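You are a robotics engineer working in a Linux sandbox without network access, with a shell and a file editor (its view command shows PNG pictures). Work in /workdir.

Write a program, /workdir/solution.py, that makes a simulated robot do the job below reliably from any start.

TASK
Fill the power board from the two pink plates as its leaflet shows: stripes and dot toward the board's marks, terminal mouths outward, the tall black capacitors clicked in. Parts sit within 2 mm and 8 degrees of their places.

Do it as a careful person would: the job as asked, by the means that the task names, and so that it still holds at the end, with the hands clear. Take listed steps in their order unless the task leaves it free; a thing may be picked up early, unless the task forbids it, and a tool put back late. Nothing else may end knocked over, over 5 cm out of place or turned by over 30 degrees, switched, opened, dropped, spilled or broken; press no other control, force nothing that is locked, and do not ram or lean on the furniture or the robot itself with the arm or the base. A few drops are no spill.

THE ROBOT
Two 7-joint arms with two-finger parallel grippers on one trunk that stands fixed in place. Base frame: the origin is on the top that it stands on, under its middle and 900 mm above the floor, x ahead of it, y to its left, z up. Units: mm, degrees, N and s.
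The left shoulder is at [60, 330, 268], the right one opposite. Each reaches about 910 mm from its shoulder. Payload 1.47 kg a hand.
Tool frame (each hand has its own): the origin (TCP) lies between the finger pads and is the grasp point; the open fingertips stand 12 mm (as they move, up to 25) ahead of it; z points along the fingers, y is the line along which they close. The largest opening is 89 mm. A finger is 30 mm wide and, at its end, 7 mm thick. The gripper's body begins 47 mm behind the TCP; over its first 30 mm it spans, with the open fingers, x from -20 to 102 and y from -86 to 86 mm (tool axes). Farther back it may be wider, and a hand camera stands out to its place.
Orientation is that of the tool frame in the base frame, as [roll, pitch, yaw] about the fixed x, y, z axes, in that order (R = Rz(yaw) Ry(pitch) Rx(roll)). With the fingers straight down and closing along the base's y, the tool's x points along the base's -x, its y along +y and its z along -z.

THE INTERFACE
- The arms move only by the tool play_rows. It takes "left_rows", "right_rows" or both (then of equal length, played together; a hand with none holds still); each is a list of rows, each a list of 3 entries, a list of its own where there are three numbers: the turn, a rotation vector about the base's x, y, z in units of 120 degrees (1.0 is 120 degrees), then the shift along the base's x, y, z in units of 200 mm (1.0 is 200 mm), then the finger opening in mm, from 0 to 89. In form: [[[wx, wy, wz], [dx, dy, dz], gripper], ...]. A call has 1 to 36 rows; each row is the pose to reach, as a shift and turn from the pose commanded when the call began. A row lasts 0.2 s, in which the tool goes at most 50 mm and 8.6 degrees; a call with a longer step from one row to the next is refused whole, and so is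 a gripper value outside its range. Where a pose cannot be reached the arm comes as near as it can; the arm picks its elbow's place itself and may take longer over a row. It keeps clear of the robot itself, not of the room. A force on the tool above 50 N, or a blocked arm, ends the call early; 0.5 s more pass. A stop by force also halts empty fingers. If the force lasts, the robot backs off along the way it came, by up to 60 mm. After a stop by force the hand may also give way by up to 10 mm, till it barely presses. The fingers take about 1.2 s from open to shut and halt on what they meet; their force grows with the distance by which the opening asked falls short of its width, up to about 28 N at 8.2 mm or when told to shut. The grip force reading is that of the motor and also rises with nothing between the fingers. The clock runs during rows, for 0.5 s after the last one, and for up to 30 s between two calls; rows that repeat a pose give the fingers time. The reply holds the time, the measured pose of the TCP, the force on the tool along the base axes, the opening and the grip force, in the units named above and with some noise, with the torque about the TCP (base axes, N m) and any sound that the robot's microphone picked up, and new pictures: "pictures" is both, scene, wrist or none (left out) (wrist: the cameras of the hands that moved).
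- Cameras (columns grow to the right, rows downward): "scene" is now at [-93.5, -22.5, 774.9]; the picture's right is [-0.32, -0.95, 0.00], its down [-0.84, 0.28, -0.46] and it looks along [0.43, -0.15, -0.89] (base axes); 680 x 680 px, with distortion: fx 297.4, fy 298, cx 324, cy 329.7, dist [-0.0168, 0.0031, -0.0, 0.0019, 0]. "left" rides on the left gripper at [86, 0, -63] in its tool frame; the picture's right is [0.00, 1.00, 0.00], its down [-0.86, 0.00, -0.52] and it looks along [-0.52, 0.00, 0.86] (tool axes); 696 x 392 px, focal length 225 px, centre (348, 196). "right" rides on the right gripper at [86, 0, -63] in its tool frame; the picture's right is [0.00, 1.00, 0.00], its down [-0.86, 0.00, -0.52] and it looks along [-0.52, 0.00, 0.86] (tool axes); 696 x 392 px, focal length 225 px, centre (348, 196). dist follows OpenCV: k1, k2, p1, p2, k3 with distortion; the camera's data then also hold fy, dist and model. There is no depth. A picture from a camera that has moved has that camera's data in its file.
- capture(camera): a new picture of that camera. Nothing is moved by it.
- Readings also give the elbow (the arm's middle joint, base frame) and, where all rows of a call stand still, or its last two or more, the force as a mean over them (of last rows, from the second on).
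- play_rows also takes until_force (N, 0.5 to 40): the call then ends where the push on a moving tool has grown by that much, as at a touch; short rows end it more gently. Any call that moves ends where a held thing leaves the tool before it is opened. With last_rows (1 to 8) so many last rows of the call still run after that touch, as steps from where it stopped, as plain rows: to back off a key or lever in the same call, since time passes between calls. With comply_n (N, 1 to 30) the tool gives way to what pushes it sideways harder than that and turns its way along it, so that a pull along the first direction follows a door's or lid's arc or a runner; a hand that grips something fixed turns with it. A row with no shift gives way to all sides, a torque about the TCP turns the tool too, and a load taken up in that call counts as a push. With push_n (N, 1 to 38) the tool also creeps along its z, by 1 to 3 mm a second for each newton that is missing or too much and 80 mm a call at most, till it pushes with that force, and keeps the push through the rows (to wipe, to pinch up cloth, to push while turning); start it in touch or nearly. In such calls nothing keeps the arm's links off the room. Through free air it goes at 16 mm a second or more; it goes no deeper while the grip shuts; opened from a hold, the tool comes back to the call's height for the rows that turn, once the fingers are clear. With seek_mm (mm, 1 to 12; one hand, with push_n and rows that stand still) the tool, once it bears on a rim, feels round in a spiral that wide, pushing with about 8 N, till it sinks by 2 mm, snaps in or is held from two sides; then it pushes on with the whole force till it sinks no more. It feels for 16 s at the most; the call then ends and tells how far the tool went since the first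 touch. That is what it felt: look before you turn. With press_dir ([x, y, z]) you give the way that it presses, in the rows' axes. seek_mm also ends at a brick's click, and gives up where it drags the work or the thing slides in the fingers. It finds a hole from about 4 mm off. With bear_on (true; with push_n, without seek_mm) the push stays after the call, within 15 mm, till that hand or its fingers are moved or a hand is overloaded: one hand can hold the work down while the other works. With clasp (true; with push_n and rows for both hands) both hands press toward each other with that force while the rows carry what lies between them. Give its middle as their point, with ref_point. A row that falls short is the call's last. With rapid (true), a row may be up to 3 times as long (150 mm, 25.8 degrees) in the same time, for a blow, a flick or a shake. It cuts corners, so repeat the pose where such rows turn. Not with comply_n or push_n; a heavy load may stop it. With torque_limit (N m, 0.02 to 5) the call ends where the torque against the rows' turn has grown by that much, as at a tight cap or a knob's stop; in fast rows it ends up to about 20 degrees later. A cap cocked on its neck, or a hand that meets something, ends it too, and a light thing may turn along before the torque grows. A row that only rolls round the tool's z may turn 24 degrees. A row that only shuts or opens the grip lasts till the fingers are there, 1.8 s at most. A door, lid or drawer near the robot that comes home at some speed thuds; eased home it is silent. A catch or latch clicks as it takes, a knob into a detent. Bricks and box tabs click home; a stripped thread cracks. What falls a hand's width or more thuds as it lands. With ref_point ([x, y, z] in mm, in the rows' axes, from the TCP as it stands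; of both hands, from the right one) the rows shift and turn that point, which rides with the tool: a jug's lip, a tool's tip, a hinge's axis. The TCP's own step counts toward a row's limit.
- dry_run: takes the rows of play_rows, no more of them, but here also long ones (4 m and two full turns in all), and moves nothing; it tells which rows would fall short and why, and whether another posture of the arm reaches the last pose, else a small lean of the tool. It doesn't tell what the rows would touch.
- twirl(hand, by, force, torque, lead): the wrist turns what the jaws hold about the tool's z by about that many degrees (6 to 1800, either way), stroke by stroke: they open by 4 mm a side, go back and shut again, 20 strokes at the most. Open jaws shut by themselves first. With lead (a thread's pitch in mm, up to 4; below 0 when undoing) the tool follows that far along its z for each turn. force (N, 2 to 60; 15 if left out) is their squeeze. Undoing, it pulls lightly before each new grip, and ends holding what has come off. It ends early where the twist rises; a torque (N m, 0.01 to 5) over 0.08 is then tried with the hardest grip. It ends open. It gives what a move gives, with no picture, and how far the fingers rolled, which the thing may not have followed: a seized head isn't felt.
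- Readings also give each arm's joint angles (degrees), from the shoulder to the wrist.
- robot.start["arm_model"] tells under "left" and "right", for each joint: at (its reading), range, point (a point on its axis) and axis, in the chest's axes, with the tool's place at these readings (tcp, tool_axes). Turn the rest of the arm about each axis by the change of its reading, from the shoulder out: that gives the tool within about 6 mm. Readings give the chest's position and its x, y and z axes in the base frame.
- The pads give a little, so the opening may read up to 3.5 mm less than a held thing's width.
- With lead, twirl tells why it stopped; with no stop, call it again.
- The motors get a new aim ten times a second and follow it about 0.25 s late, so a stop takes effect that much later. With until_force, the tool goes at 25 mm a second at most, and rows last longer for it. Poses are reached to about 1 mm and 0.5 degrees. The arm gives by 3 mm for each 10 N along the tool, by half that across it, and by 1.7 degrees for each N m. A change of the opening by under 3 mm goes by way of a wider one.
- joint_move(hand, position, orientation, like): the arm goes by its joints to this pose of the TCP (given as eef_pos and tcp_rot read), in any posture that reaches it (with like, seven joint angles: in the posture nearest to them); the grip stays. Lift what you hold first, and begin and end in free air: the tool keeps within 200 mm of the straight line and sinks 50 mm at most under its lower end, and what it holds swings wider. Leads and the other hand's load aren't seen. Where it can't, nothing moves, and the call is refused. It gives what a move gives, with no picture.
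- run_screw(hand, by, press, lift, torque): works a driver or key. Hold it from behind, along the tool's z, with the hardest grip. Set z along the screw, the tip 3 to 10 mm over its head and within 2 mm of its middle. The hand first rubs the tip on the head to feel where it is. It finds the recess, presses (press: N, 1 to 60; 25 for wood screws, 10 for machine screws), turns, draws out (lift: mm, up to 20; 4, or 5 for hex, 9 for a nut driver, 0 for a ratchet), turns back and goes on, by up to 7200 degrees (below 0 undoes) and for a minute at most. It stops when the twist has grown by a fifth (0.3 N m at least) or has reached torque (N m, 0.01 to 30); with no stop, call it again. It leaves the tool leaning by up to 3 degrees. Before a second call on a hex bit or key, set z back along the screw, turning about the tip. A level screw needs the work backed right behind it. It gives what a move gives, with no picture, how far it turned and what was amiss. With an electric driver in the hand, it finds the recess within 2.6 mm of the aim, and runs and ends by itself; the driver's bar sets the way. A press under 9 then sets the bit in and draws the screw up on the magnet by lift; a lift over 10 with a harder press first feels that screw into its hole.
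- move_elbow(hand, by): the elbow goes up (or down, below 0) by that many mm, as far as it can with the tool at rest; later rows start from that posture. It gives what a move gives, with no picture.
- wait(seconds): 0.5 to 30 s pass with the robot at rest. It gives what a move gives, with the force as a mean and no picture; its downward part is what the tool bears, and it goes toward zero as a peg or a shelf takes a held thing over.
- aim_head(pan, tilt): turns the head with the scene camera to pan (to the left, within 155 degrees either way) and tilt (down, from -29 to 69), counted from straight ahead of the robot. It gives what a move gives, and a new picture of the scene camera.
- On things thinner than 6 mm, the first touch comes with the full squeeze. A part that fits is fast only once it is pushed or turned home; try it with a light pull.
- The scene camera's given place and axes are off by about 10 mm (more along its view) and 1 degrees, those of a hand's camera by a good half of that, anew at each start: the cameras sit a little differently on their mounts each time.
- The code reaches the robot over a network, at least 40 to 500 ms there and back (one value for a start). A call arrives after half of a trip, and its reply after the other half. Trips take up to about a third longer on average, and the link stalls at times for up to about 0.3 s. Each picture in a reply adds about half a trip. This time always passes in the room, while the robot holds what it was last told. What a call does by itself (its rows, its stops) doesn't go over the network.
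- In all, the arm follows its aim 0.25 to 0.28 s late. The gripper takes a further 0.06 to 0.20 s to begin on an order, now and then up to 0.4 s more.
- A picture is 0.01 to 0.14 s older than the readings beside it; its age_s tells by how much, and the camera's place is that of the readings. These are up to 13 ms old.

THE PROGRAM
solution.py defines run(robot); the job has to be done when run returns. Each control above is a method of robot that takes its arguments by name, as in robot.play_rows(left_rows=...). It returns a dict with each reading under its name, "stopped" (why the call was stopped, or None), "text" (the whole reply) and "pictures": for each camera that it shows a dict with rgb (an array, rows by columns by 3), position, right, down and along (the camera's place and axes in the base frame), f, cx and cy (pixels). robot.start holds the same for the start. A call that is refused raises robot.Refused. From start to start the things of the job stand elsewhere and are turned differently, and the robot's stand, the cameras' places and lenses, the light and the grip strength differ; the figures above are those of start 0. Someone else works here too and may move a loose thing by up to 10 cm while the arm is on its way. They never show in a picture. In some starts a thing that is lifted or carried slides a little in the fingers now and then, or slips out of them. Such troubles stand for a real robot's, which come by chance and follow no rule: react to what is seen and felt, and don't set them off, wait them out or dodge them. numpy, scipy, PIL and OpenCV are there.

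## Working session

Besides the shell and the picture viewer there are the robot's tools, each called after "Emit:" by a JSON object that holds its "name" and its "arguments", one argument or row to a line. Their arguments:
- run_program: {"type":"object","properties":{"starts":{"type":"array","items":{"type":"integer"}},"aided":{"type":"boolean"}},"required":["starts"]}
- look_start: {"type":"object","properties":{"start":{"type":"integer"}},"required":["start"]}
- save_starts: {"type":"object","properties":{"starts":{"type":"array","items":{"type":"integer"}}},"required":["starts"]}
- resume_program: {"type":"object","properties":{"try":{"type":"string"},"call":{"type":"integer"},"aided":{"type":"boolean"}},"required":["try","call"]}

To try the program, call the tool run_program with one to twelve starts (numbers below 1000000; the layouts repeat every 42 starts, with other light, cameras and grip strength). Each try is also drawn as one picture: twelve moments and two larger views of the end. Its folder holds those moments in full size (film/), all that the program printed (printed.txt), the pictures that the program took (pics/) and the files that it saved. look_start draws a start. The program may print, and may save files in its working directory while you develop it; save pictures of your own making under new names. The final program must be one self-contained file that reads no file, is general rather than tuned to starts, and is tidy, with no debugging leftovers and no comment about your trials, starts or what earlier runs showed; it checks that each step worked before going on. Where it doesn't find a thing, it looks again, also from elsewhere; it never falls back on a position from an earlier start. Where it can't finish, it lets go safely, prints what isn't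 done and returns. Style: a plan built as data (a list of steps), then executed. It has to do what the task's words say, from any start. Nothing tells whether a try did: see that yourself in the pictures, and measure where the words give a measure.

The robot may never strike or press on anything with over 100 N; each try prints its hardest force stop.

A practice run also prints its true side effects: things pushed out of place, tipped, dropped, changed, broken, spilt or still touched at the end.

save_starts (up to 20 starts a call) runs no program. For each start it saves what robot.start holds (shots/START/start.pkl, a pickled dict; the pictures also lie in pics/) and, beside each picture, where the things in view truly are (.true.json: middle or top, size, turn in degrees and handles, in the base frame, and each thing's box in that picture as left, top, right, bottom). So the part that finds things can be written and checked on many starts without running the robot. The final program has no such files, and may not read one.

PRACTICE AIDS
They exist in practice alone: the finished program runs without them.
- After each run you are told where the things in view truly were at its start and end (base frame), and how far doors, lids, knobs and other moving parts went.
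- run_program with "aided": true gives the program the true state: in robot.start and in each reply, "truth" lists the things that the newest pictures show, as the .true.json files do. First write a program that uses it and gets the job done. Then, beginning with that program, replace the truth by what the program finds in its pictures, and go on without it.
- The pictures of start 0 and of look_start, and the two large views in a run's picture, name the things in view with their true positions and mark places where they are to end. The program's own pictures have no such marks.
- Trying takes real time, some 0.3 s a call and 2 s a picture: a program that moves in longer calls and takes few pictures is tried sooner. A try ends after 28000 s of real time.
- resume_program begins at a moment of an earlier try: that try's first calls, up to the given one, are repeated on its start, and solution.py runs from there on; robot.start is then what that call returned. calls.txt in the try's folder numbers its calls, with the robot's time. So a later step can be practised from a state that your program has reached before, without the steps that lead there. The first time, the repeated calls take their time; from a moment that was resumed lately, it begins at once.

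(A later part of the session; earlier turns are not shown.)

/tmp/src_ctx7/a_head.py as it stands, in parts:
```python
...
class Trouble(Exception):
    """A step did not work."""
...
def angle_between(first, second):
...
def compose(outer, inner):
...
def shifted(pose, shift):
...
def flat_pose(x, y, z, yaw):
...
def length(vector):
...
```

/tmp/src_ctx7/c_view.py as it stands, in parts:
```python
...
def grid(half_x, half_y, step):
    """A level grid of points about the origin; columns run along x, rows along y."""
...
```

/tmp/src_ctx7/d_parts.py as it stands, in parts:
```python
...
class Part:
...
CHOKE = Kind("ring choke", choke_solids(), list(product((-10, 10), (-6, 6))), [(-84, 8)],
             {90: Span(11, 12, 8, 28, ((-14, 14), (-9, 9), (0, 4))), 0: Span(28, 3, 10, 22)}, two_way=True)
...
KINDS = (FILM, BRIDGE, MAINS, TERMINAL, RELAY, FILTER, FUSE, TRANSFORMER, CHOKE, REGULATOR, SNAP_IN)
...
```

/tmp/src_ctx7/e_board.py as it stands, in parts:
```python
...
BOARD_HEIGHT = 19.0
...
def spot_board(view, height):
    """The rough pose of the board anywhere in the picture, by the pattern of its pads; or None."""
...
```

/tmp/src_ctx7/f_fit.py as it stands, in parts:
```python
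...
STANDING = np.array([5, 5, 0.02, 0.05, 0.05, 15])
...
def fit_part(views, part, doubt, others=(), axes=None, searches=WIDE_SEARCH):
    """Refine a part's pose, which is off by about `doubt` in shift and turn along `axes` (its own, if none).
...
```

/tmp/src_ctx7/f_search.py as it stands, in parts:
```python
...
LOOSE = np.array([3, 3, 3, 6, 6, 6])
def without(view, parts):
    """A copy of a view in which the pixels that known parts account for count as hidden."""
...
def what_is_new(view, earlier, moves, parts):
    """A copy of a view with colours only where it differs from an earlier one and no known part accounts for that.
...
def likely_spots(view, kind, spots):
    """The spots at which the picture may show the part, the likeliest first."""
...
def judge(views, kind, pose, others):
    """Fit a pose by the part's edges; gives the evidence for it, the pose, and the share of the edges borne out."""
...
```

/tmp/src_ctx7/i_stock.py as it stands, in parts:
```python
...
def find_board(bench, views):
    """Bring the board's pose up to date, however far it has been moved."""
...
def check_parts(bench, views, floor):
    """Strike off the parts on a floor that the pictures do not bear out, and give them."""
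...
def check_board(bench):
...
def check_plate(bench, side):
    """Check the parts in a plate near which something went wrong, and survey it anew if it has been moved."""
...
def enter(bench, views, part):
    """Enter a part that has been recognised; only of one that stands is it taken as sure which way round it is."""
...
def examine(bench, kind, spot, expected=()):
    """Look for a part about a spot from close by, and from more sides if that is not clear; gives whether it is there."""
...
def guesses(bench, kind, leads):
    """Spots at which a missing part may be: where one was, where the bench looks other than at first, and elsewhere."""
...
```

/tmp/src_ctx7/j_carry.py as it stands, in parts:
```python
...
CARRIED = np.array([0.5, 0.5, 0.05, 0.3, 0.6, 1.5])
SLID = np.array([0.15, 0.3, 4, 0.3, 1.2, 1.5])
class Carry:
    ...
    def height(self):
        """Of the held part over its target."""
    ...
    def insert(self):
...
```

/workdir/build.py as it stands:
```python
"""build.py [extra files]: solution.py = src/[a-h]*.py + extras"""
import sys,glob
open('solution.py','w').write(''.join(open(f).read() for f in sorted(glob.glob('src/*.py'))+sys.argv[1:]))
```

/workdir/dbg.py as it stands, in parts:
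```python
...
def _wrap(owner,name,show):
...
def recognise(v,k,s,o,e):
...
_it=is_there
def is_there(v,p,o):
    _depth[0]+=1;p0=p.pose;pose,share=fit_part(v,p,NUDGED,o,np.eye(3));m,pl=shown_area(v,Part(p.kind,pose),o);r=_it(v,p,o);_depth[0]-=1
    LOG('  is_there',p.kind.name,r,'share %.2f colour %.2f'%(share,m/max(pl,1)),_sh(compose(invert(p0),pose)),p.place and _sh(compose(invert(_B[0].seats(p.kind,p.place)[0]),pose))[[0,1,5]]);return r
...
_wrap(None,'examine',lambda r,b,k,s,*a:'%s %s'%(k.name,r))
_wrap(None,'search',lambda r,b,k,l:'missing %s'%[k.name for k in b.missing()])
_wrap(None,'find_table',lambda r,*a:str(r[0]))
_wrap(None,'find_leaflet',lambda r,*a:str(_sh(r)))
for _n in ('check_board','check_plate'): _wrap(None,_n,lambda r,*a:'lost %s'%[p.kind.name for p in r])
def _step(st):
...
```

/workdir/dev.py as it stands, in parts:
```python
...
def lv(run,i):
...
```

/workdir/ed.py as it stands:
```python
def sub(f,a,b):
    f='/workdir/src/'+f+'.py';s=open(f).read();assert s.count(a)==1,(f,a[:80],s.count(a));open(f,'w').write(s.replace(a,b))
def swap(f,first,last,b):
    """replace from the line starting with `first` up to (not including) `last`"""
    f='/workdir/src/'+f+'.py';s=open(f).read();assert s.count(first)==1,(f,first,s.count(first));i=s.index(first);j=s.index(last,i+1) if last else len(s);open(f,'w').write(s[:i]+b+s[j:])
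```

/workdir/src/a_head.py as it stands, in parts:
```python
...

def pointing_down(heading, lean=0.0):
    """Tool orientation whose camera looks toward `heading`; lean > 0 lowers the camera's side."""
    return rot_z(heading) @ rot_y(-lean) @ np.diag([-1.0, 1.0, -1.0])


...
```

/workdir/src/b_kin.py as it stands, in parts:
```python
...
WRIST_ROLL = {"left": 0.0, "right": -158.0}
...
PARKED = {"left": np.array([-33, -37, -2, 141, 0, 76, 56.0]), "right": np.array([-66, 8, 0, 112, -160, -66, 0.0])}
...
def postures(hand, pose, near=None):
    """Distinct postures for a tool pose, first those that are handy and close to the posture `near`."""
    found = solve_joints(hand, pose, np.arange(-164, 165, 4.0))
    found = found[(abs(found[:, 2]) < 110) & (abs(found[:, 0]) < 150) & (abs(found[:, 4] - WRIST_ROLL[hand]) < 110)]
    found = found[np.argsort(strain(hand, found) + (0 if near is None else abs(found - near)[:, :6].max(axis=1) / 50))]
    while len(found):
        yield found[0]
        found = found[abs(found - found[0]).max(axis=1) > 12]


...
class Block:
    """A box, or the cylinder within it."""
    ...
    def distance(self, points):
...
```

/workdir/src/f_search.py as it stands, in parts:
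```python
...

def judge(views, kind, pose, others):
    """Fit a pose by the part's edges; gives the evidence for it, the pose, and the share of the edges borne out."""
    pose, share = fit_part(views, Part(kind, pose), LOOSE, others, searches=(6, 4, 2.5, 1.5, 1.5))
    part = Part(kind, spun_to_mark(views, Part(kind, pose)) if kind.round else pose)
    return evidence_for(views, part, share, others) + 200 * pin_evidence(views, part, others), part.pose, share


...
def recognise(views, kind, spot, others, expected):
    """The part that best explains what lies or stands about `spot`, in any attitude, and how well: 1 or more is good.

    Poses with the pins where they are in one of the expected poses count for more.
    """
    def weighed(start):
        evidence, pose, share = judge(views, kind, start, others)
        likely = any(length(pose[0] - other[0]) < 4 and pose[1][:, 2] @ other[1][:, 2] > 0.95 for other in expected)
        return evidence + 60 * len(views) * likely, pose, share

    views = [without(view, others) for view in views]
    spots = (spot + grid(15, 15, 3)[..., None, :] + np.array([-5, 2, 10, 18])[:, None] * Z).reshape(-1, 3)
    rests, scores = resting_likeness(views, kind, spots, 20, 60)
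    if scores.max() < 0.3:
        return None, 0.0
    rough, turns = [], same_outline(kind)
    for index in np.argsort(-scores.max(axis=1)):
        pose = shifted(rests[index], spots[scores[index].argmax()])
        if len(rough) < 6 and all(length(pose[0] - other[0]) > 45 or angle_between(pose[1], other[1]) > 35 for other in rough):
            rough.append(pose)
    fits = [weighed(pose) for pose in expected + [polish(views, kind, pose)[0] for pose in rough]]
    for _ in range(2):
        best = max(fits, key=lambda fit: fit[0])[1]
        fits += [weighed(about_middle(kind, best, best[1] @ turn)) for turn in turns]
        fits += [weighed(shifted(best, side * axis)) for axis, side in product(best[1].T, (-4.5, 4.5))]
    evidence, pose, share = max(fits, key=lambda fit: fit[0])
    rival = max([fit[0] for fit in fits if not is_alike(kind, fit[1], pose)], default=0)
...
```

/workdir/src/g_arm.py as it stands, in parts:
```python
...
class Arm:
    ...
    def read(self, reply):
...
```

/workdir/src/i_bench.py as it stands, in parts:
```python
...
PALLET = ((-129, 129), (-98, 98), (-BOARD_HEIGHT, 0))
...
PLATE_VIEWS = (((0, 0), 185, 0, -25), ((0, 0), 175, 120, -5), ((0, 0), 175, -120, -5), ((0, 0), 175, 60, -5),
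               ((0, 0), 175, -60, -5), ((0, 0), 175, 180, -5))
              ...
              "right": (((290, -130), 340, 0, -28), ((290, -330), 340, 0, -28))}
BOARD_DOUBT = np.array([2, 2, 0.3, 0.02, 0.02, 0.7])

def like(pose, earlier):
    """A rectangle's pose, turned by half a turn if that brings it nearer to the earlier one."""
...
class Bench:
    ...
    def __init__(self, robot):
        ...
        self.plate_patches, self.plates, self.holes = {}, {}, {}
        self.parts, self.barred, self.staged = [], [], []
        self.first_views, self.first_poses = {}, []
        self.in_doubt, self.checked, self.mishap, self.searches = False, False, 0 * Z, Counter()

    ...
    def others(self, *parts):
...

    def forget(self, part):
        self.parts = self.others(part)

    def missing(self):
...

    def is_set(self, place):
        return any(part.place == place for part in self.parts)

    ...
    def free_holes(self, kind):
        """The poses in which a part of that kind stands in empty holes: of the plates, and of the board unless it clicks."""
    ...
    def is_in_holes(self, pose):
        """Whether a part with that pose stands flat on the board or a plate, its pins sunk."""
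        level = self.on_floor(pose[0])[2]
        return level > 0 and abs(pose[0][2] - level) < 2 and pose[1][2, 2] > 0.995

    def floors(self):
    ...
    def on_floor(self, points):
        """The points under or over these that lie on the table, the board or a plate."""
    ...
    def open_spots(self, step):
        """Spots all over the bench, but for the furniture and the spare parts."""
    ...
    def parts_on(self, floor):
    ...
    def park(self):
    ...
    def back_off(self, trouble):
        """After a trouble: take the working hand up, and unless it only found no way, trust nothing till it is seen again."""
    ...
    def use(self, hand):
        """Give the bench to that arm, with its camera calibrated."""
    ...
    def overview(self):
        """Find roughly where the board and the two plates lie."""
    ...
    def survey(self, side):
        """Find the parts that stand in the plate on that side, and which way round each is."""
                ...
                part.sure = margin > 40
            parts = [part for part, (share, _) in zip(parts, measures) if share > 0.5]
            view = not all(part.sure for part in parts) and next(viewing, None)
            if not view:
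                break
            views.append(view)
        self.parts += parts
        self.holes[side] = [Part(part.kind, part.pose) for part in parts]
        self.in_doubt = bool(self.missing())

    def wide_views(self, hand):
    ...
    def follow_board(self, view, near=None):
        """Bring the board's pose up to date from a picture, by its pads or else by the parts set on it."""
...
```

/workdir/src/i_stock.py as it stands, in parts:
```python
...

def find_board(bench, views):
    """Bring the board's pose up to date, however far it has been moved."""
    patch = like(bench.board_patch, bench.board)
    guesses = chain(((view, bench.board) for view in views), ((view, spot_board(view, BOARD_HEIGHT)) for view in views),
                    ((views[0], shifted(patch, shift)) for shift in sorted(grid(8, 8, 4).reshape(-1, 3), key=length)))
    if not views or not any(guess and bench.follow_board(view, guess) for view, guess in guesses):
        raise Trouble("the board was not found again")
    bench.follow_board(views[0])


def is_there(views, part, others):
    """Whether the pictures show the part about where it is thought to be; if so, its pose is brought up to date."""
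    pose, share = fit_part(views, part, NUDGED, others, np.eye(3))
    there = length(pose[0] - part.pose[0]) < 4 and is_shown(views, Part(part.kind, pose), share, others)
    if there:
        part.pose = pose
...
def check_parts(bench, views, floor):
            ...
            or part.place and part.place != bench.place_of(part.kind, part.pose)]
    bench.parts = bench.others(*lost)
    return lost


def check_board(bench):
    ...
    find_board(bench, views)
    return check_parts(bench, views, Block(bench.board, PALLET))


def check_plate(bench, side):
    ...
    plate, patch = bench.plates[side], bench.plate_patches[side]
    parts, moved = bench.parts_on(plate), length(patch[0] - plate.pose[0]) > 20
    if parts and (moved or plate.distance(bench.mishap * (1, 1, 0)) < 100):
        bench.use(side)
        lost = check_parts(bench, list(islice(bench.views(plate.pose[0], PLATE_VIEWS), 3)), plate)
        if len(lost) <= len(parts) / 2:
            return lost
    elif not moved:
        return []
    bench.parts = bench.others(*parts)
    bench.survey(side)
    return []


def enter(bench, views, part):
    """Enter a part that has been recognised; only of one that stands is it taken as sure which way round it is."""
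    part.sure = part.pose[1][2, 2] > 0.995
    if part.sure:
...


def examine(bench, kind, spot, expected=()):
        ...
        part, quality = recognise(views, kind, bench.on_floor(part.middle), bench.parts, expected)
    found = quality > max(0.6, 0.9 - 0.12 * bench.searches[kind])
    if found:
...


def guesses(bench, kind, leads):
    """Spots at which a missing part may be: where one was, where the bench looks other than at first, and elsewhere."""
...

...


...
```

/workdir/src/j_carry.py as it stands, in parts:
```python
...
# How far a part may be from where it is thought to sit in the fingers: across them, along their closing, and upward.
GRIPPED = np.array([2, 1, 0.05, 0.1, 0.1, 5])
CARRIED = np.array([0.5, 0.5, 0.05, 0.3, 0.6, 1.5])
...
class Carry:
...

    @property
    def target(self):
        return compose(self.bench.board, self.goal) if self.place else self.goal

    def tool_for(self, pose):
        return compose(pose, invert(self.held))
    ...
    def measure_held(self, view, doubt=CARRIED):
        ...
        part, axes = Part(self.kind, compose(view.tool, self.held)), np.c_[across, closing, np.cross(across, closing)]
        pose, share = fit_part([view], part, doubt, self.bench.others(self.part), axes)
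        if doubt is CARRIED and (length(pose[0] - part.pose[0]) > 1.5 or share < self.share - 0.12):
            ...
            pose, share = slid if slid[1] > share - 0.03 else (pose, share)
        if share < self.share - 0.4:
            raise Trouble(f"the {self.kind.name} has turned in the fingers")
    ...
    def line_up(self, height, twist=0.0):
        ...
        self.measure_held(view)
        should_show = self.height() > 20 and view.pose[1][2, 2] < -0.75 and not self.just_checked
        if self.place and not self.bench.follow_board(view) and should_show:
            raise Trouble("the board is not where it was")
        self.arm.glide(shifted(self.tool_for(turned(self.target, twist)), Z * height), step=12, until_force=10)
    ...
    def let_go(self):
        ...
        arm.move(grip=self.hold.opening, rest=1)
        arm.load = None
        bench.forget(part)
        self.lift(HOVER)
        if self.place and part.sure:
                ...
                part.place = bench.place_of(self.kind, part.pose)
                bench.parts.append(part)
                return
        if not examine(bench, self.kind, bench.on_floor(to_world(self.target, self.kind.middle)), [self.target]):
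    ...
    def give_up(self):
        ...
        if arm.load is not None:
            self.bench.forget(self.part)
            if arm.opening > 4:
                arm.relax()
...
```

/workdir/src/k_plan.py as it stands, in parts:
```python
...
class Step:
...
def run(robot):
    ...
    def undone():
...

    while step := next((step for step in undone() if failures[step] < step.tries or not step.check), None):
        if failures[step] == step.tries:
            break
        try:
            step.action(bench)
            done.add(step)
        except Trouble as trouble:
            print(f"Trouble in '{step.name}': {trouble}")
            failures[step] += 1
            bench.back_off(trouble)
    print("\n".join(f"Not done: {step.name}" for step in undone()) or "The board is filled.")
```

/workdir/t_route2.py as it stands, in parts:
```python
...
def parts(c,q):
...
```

```bash
cd /workdir; export OMP_NUM_THREADS=1 OPENBLAS_NUM_THREADS=1; cp -r src /tmp/src_022
python - <<'E'
from ed import *
# leads
sub('i_bench','''    def forget(self, part):
        self.parts = self.others(part)
''','''    def forget(self, *parts):
        """Strike parts off the books; where they were is kept as a lead."""
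        self.parts, self.leads = self.others(*parts), [*parts, *self.leads]

    def note(self, part):
        self.parts.append(part)
        self.leads = [lead for lead in self.leads if lead.kind in self.missing()]
''')
sub('i_bench','''        self.parts, self.barred, self.staged = [], [], []
''','''        self.parts, self.leads, self.barred, self.staged = [], [], [], []
''')
sub('i_bench','''            parts = [part for part, (share, _) in zip(parts, measures) if share > 0.5]
            view = not all(part.sure for part in parts) and next(viewing, None)
            if not view:
                break
            views.append(view)
        self.parts += parts
        self.holes[side] = [Part(part.kind, part.pose) for part in parts]
''','''            unclear = [part for part, (share, _) in zip(parts, measures) if share <= 0.5]
            view = not all(part.sure or part in unclear for part in parts) and next(viewing, None)
            if not view:
                break
            views.append(view)
        self.parts += parts
        self.forget(*unclear)
        self.holes[side] = [Part(part.kind, part.pose) for part in parts if part not in unclear]
''')
sub('i_bench','''    def is_set(self, place):''','''    def is_late(self):
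        return any(arm.reply["time"] > TIME_LIMIT for arm in self.arms.values())

    def is_set(self, place):''')
sub('i_bench','''BOARD_DOUBT = ''','''TIME_LIMIT = 3000
BOARD_DOUBT = ''')
swap('i_stock','''def find_board(bench, views):''','''def is_there(''','''def find_board(bench, views):
    """Bring the board's pose up to date, however far it has been moved; it has to be about where its green was seen."""
    def fits(view, guess):
        near = guess and length(guess[0] - patch[0]) < 25 and angle_between(guess[1], patch[1]) < 15
        return near and bench.follow_board(view, guess)

    patch = like(bench.board_patch, bench.board)
    shifts = sorted(grid(12, 12, 4).reshape(-1, 3), key=length)
    if not (any(fits(view, bench.board) for view in views) or any(fits(view, spot_board(view, BOARD_HEIGHT)) for view in views)
            or any(fits(view, shifted(patch, shift)) for view, shift in product(views[:2], shifts))):
        raise Trouble("the board was not found again")
    bench.follow_board(views[0])


''')
sub('i_stock','''    bench.parts = bench.others(*lost)
    return lost
''','''    bench.forget(*lost)
    return lost
''')
sub('i_stock','''    return check_parts(bench, views, Block(bench.board, PALLET))
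''','''    check_parts(bench, views, Block(bench.board, PALLET))
''')
swap('i_stock','''    parts, moved = bench.parts_on(plate)''','''def enter(''','''    parts, moved = bench.parts_on(plate), length(patch[0] - plate.pose[0]) > 20
    if parts and (moved or plate.distance(bench.mishap * (1, 1, 0)) < 100):
        bench.use(side)
        views = list(islice(bench.views(plate.pose[0], PLATE_VIEWS), 3))
        moved = len(check_parts(bench, views, plate)) > len(parts) / 2
    if moved:
        bench.forget(*bench.parts_on(plate))
        bench.survey(side)


''')
sub('i_stock','''    bench.parts.append(part)
''','''    bench.note(part)
''')
sub('i_stock','''quality > max(0.6, 0.9 - 0.12 * bench.searches[kind])''','''quality > (0.82 if bench.searches[kind] else 0.9)''')
swap('i_stock','''def guesses(''',None,'''def guesses(bench, kind):
    """Spots at which a missing part may be: where one was, where the bench looks other than at first, and elsewhere."""
    def best_in(views):
        found = [guess for view in views for guess in islice(likely_spots(view, kind, bench.open_spots(4)), 3)]
        return [spot for _, spot in sorted(found, key=lambda guess: -guess[0])[:3 + bench.searches[kind]]]

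    yield from [bench.on_floor(part.middle) for part in bench.leads if part.kind is kind]
    moves, views = list(zip(bench.floors(), bench.first_poses))[1:], []
    for hand in sorted(PARKED, key=lambda hand: hand != bench.working.hand):
        pairs = [(view, bench.first_views.get((hand, viewpoint), view)) for viewpoint, view in bench.wide_views(hand)]
        yield from best_in(what_is_new(view, first, moves, bench.parts) for view, first in pairs)
        views += [view for view, _ in pairs]
    yield from (hole[0] for hole in bench.free_holes(kind))
    yield from best_in(without(view, bench.parts) for view in views)


def search(bench, kind):
    tried = []
    for spot in guesses(bench, kind):
        if all(length(spot - other) > 16 for other in tried):
            tried.append(spot)
            if bench.is_late() or examine(bench, kind, spot):
                return
    bench.searches[kind] += 1


def take_stock(bench):
    """See anew where the board, the plates and the parts are, and search for those that are not where they were."""
    bench.overview()
    bench.forget(*(part for part in bench.parts if not bench.is_in_holes(part.pose)))
    check_board(bench)
    for side in sorted(bench.plates, key=lambda side: side != bench.working.hand):
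        check_plate(bench, side)
    for kind in bench.missing():
        search(bench, kind)
    bench.in_doubt, bench.checked = False, True


''')
# carry
sub('j_carry','''        should_show = self.height() > 20 and view.pose[1][2, 2] < -0.75 and not self.just_checked
        if self.place and not self.bench.follow_board(view) and should_show:
''','''        if self.place and not self.bench.follow_board(view) and self.height() > 20 and not self.just_checked:
''')
sub('j_carry','''        arm.load = None
        bench.forget(part)
''','''        arm.load, part.pose = None, self.target
        bench.forget(part)
''')
sub('j_carry','''                bench.parts.append(part)
''','''                bench.note(part)
''')
sub('j_carry','''            self.bench.forget(self.part)
            if arm.opening > 4:''','''            self.part.pose = compose(arm.pose, self.held)
            self.bench.forget(self.part)
            if arm.opening > 4:''')
swap('j_carry','''        pose, share = fit_part([view], part, doubt, self.bench.others(self.part), axes)''','''        if share < self.share - 0.4:''','''        firm = np.r_[np.ones(5), 1 if self.hold.rough or self.kind.round else 0.1]     # flat faces lie flat on the fingers
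        pose, share = fit_part([view], part, doubt * firm, self.bench.others(self.part), axes)
        if doubt is CARRIED and (length(pose[0] - part.pose[0]) > 1.5 or share < self.share - 0.12):
            slid = fit_part([view], part, SLID * firm, self.bench.others(self.part), axes)
            pose, share = slid if slid[1] > share - 0.03 else (pose, share)
''')
sub('j_carry','GRIPPED = np.array([2, 1, 0.05, 0.1, 0.1, 5])','GRIPPED = np.array([2, 1, 0.05, 0.1, 0.1, 3])')
# standing hypothesis
sub('f_search','''def judge(views, kind, pose, others):''','''def judge(views, kind, pose, doubt, others):''')
sub('f_search','''Part(kind, pose), LOOSE, others, searches''','''Part(kind, pose), doubt, others, searches''')
swap('f_search','''    def weighed(start):''','''    views = [without(view, others)''','''    def is_like(pose, other):
        return length(pose[0] - other[0]) < 4 and pose[1][:, 2] @ other[1][:, 2] > (0.997 if is_level(other) else 0.95)

    def weighed(start):
        stands = is_level(start) and any(is_like(start, other) for other in expected)
        evidence, pose, share = judge(views, kind, start, STANDING if stands else LOOSE, others)
        return evidence + 60 * len(views) * any(is_like(pose, other) for other in expected), pose, share

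''')
sub('a_head','''def pointing_down(''','''def is_level(pose):
    return pose[1][2, 2] > 0.995


def pointing_down(''')
sub('i_bench','''< 2 and pose[1][2, 2] > 0.995''','''< 2 and is_level(pose)''')
sub('i_stock','''part.sure = part.pose[1][2, 2] > 0.995''','''part.sure = is_level(part.pose)''')
# postures
sub('b_kin','''    found = found[(abs(found[:, 2]) < 110) & (abs(found[:, 0]) < 150) & (abs(found[:, 4] - WRIST_ROLL[hand]) < 110)]
''','''    found = found[np.all(abs(found[:, :3]) < (150, 75, 110), axis=1) & (abs(found[:, 4] - WRIST_ROLL[hand]) < 110)]
''')
# executor
swap('k_plan','''    while step := next(''',None,'''    while step := next((step for step in undone() if failures[step] < step.tries or not step.check), None):
        if failures[step] == step.tries or bench.is_late():
            break
        try:
            step.action(bench)
            done.add(step)
        except Trouble as trouble:
            print(f"Trouble in '{step.name}': {trouble}")
            failures[step] += 1
            bench.back_off(trouble)
    with suppress(Trouble):
        bench.park()
    print("\\n".join(f"Not done: {step.name}" for step in undone()) or "The board is filled.")
''')
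s=open('dbg.py').read()
s=s.replace("_wrap(None,'search',lambda r,b,k,l:","_wrap(None,'search',lambda r,b,k:").replace("for _n in ('check_board','check_plate'):","for _n in ('check_parts',):")
open('dbg.py','w').write(s)
E
grep -n "upright" src/*.py; grep -n "recognise ring\|VIEW" runs/022_start242/log.txt | grep -B3 recognise | grep -o "VIEW [0-9]*\|recog.*q" | tr '\n' ' '; grep -n "calibrate" runs/022_start242/log.txt
```

```text
src/d_parts.py:164:    def upright(self):
VIEW 122 VIEW 123 VIEW 124 recognise ring choke 3 [209. 143.  12.] q VIEW 130 VIEW 131 VIEW 132 recognise ring choke 3 [ 267. -107.   19.] q VIEW 138 VIEW 139 VIEW 140 recognise ring choke 3 [ 267. -106.   19.] q VIEW 146 VIEW 147 VIEW 148 recognise ring choke 3 [ 266. -106.   19.] q VIEW 154 VIEW 155 VIEW 156 recognise ring choke 3 [ 267. -106.   20.] q VIEW 162 VIEW 163 VIEW 164 recognise ring choke 3 [ 266. -106.   19.] q VIEW 170 VIEW 171 VIEW 172 recognise ring choke 3 [ 267. -106.   19.] q VIEW 178 VIEW 179 VIEW 180 recognise ring choke 3 [ 266. -106.   19.] q VIEW 186 VIEW 187 VIEW 188 recognise ring choke 3 [ 267. -106.   19.] q VIEW 194 VIEW 195 VIEW 196 recognise ring choke 3 [ 266. -106.   19.] q VIEW 197 VIEW 198 VIEW 199 recognise ring choke 6 [ 268. -104.   19.] q VIEW 223 VIEW 224 VIEW 225 recognise ring choke 3 [ 267. -106.   19.] q VIEW 226 VIEW 227 VIEW 228 recognise ring choke 6 [ 267. -105.   19.] q 40:  calibrate [ 259.03 -191.59   19.      0.      0.    -92.46] 0.13 [ 2.6  -5.31 -0.19  0.17 -0.31  0.81  0.4 ] [41, 31, 30, 41, 39] (0.0s)
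84:  calibrate [ 259.06 -191.43   19.      0.      0.    -92.34] 0.18 [ 1.51  1.42  0.35  0.7  -0.28  0.13  0.13] [41, 30, 40, 39, 41] (0.0s)
```

```bash
cd /workdir; export OMP_NUM_THREADS=1 OPENBLAS_NUM_THREADS=1
python - <<'E'
from ed import *
sub('d_parts','''
    @property
    def upright(self):
        return self.pose[1][2, 2] > 0.9
''','')
E
cat > /tmp/p3.py <<'E'
import sys;sys.path.insert(0,'/workdir')
from dev import *
from multiprocessing import Pool
B=flat_pose(257.5,-190.5,19,-91.5)
others=[Part(k,compose(B,flat_pose(*p,0,0))) for k in KINDS[:8] for p in k.places]
def f(i):
    V=[lv('022_start242',i+k) for k in range(3)]
    e=compose(B,flat_pose(-84,8,0,0)) if i>125 else flat_pose(209,143,12,106)
    p,q=recognise(V,CHOKE,e[0],others,[e,e]);return i,round(q,2),p.pose[0],p.pose[1][2],p.sure
for r in Pool(2).map(f,[122,130,138,146,154,162,170,178,186,194]): print(r)
E
python /tmp/p3.py; timeout 400 python t_all.py 14 17 21 32 16 12
```

```text
(122, np.float64(1.48), array([209.07, 143.38,  11.24]), array([-0.05, -0.01,  1.  ]), np.True_)
(130, np.float64(1.32), array([ 266.98, -106.19,   19.78]), array([ 0.02, -0.01,  1.  ]), np.True_)
(138, np.float64(1.33), array([ 266.75, -106.36,   19.  ]), array([ 0., -0.,  1.]), np.True_)
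(146, np.float64(1.32), array([ 266.98, -106.48,   19.  ]), array([ 0., -0.,  1.]), np.True_)
(154, np.float64(1.44), array([ 266.52, -106.06,   19.  ]), array([-0., -0.,  1.]), np.True_)
(162, np.float64(1.4), array([ 266.37, -106.24,   19.  ]), array([ 0., -0.,  1.]), np.True_)
(170, np.float64(1.2), array([ 266.67, -106.23,   18.61]), array([-0.03,  0.03,  1.  ]), np.True_)
(178, np.float64(1.36), array([ 266.23, -106.15,   17.79]), array([-0.01,  0.02,  1.  ]), np.True_)
(186, np.float64(1.21), array([ 266.12, -106.29,   18.99]), array([ 0., -0.,  1.]), np.True_)
(194, np.float64(1.4), array([ 266.97, -105.97,   19.01]), array([-0.07, -0.04,  1.  ]), np.True_)
14 ov11 b5 r b5 p6 w2 l b5 p6 w2 trans l SEAT(25,25 c8) wander 0 33s
17 ov11 b5 r b5 p6 w2 l b5 p6 w2 trans r up(25,25 c10) wander 2 39s
21 ov11 b5 r b5 p6 w2 l b5 p5 w2 wander 2 37s
32 ov11 b5 r b5 p6 w2 l b5 p6 w2 outpu r SEAT(20,20 c8) wander 0 32s
16 ov11 b5 r b5 p6 w2 l b5 p6 w2 trans l SEAT(25,25 c8) wander 0 27s
12 ov11 b5 r b5 p6 w2 l b5 p6 w2 wander 0 30s
```

```bash
cd /workdir; for d in runs/021_start* runs/022_start*; do echo $d $(stat -c %y $d/view000.pkl | cut -c12-19) $(stat -c %y $d/log.txt | cut -c12-19) $(grep '^    \.' $d/log.txt | tail -1 | awk '{print $3}'); done; nproc; df -h /workdir | tail -1; du -sh runs
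```

```text
runs/021_start129 23:41:19 00:06:21 996.3
runs/021_start182 23:41:19 23:45:00 170.6
runs/021_start190 23:41:43 00:04:22 909.5
runs/021_start191 23:41:44 00:02:23 858.6
runs/021_start201 23:41:20 00:05:58 1004.8
runs/021_start231 23:41:22 00:05:21 984.2
runs/022_start215 00:26:19 00:44:56 790.2
runs/022_start222 00:25:57 00:47:54 1020.9
runs/022_start224 00:25:54 00:48:31 1022.2
runs/022_start226 00:26:18 01:18:49 2293.1
runs/022_start227 00:26:23 07:21:41 18116.9
runs/022_start229 00:25:53 00:55:06 1195.7
runs/022_start233 00:25:54 00:46:30 931.3
runs/022_start242 00:26:19 01:01:16 1441.8
2
/dev/vda        252G   13G   69G  16% /
12G	runs
```

```bash
cd /workdir; python build.py dbg.py exp8.py; python -m pyflakes solution.py 2>/dev/null | head; python -c "import ast;ast.parse(open('solution.py').read())"
```

```text
(no output)
```

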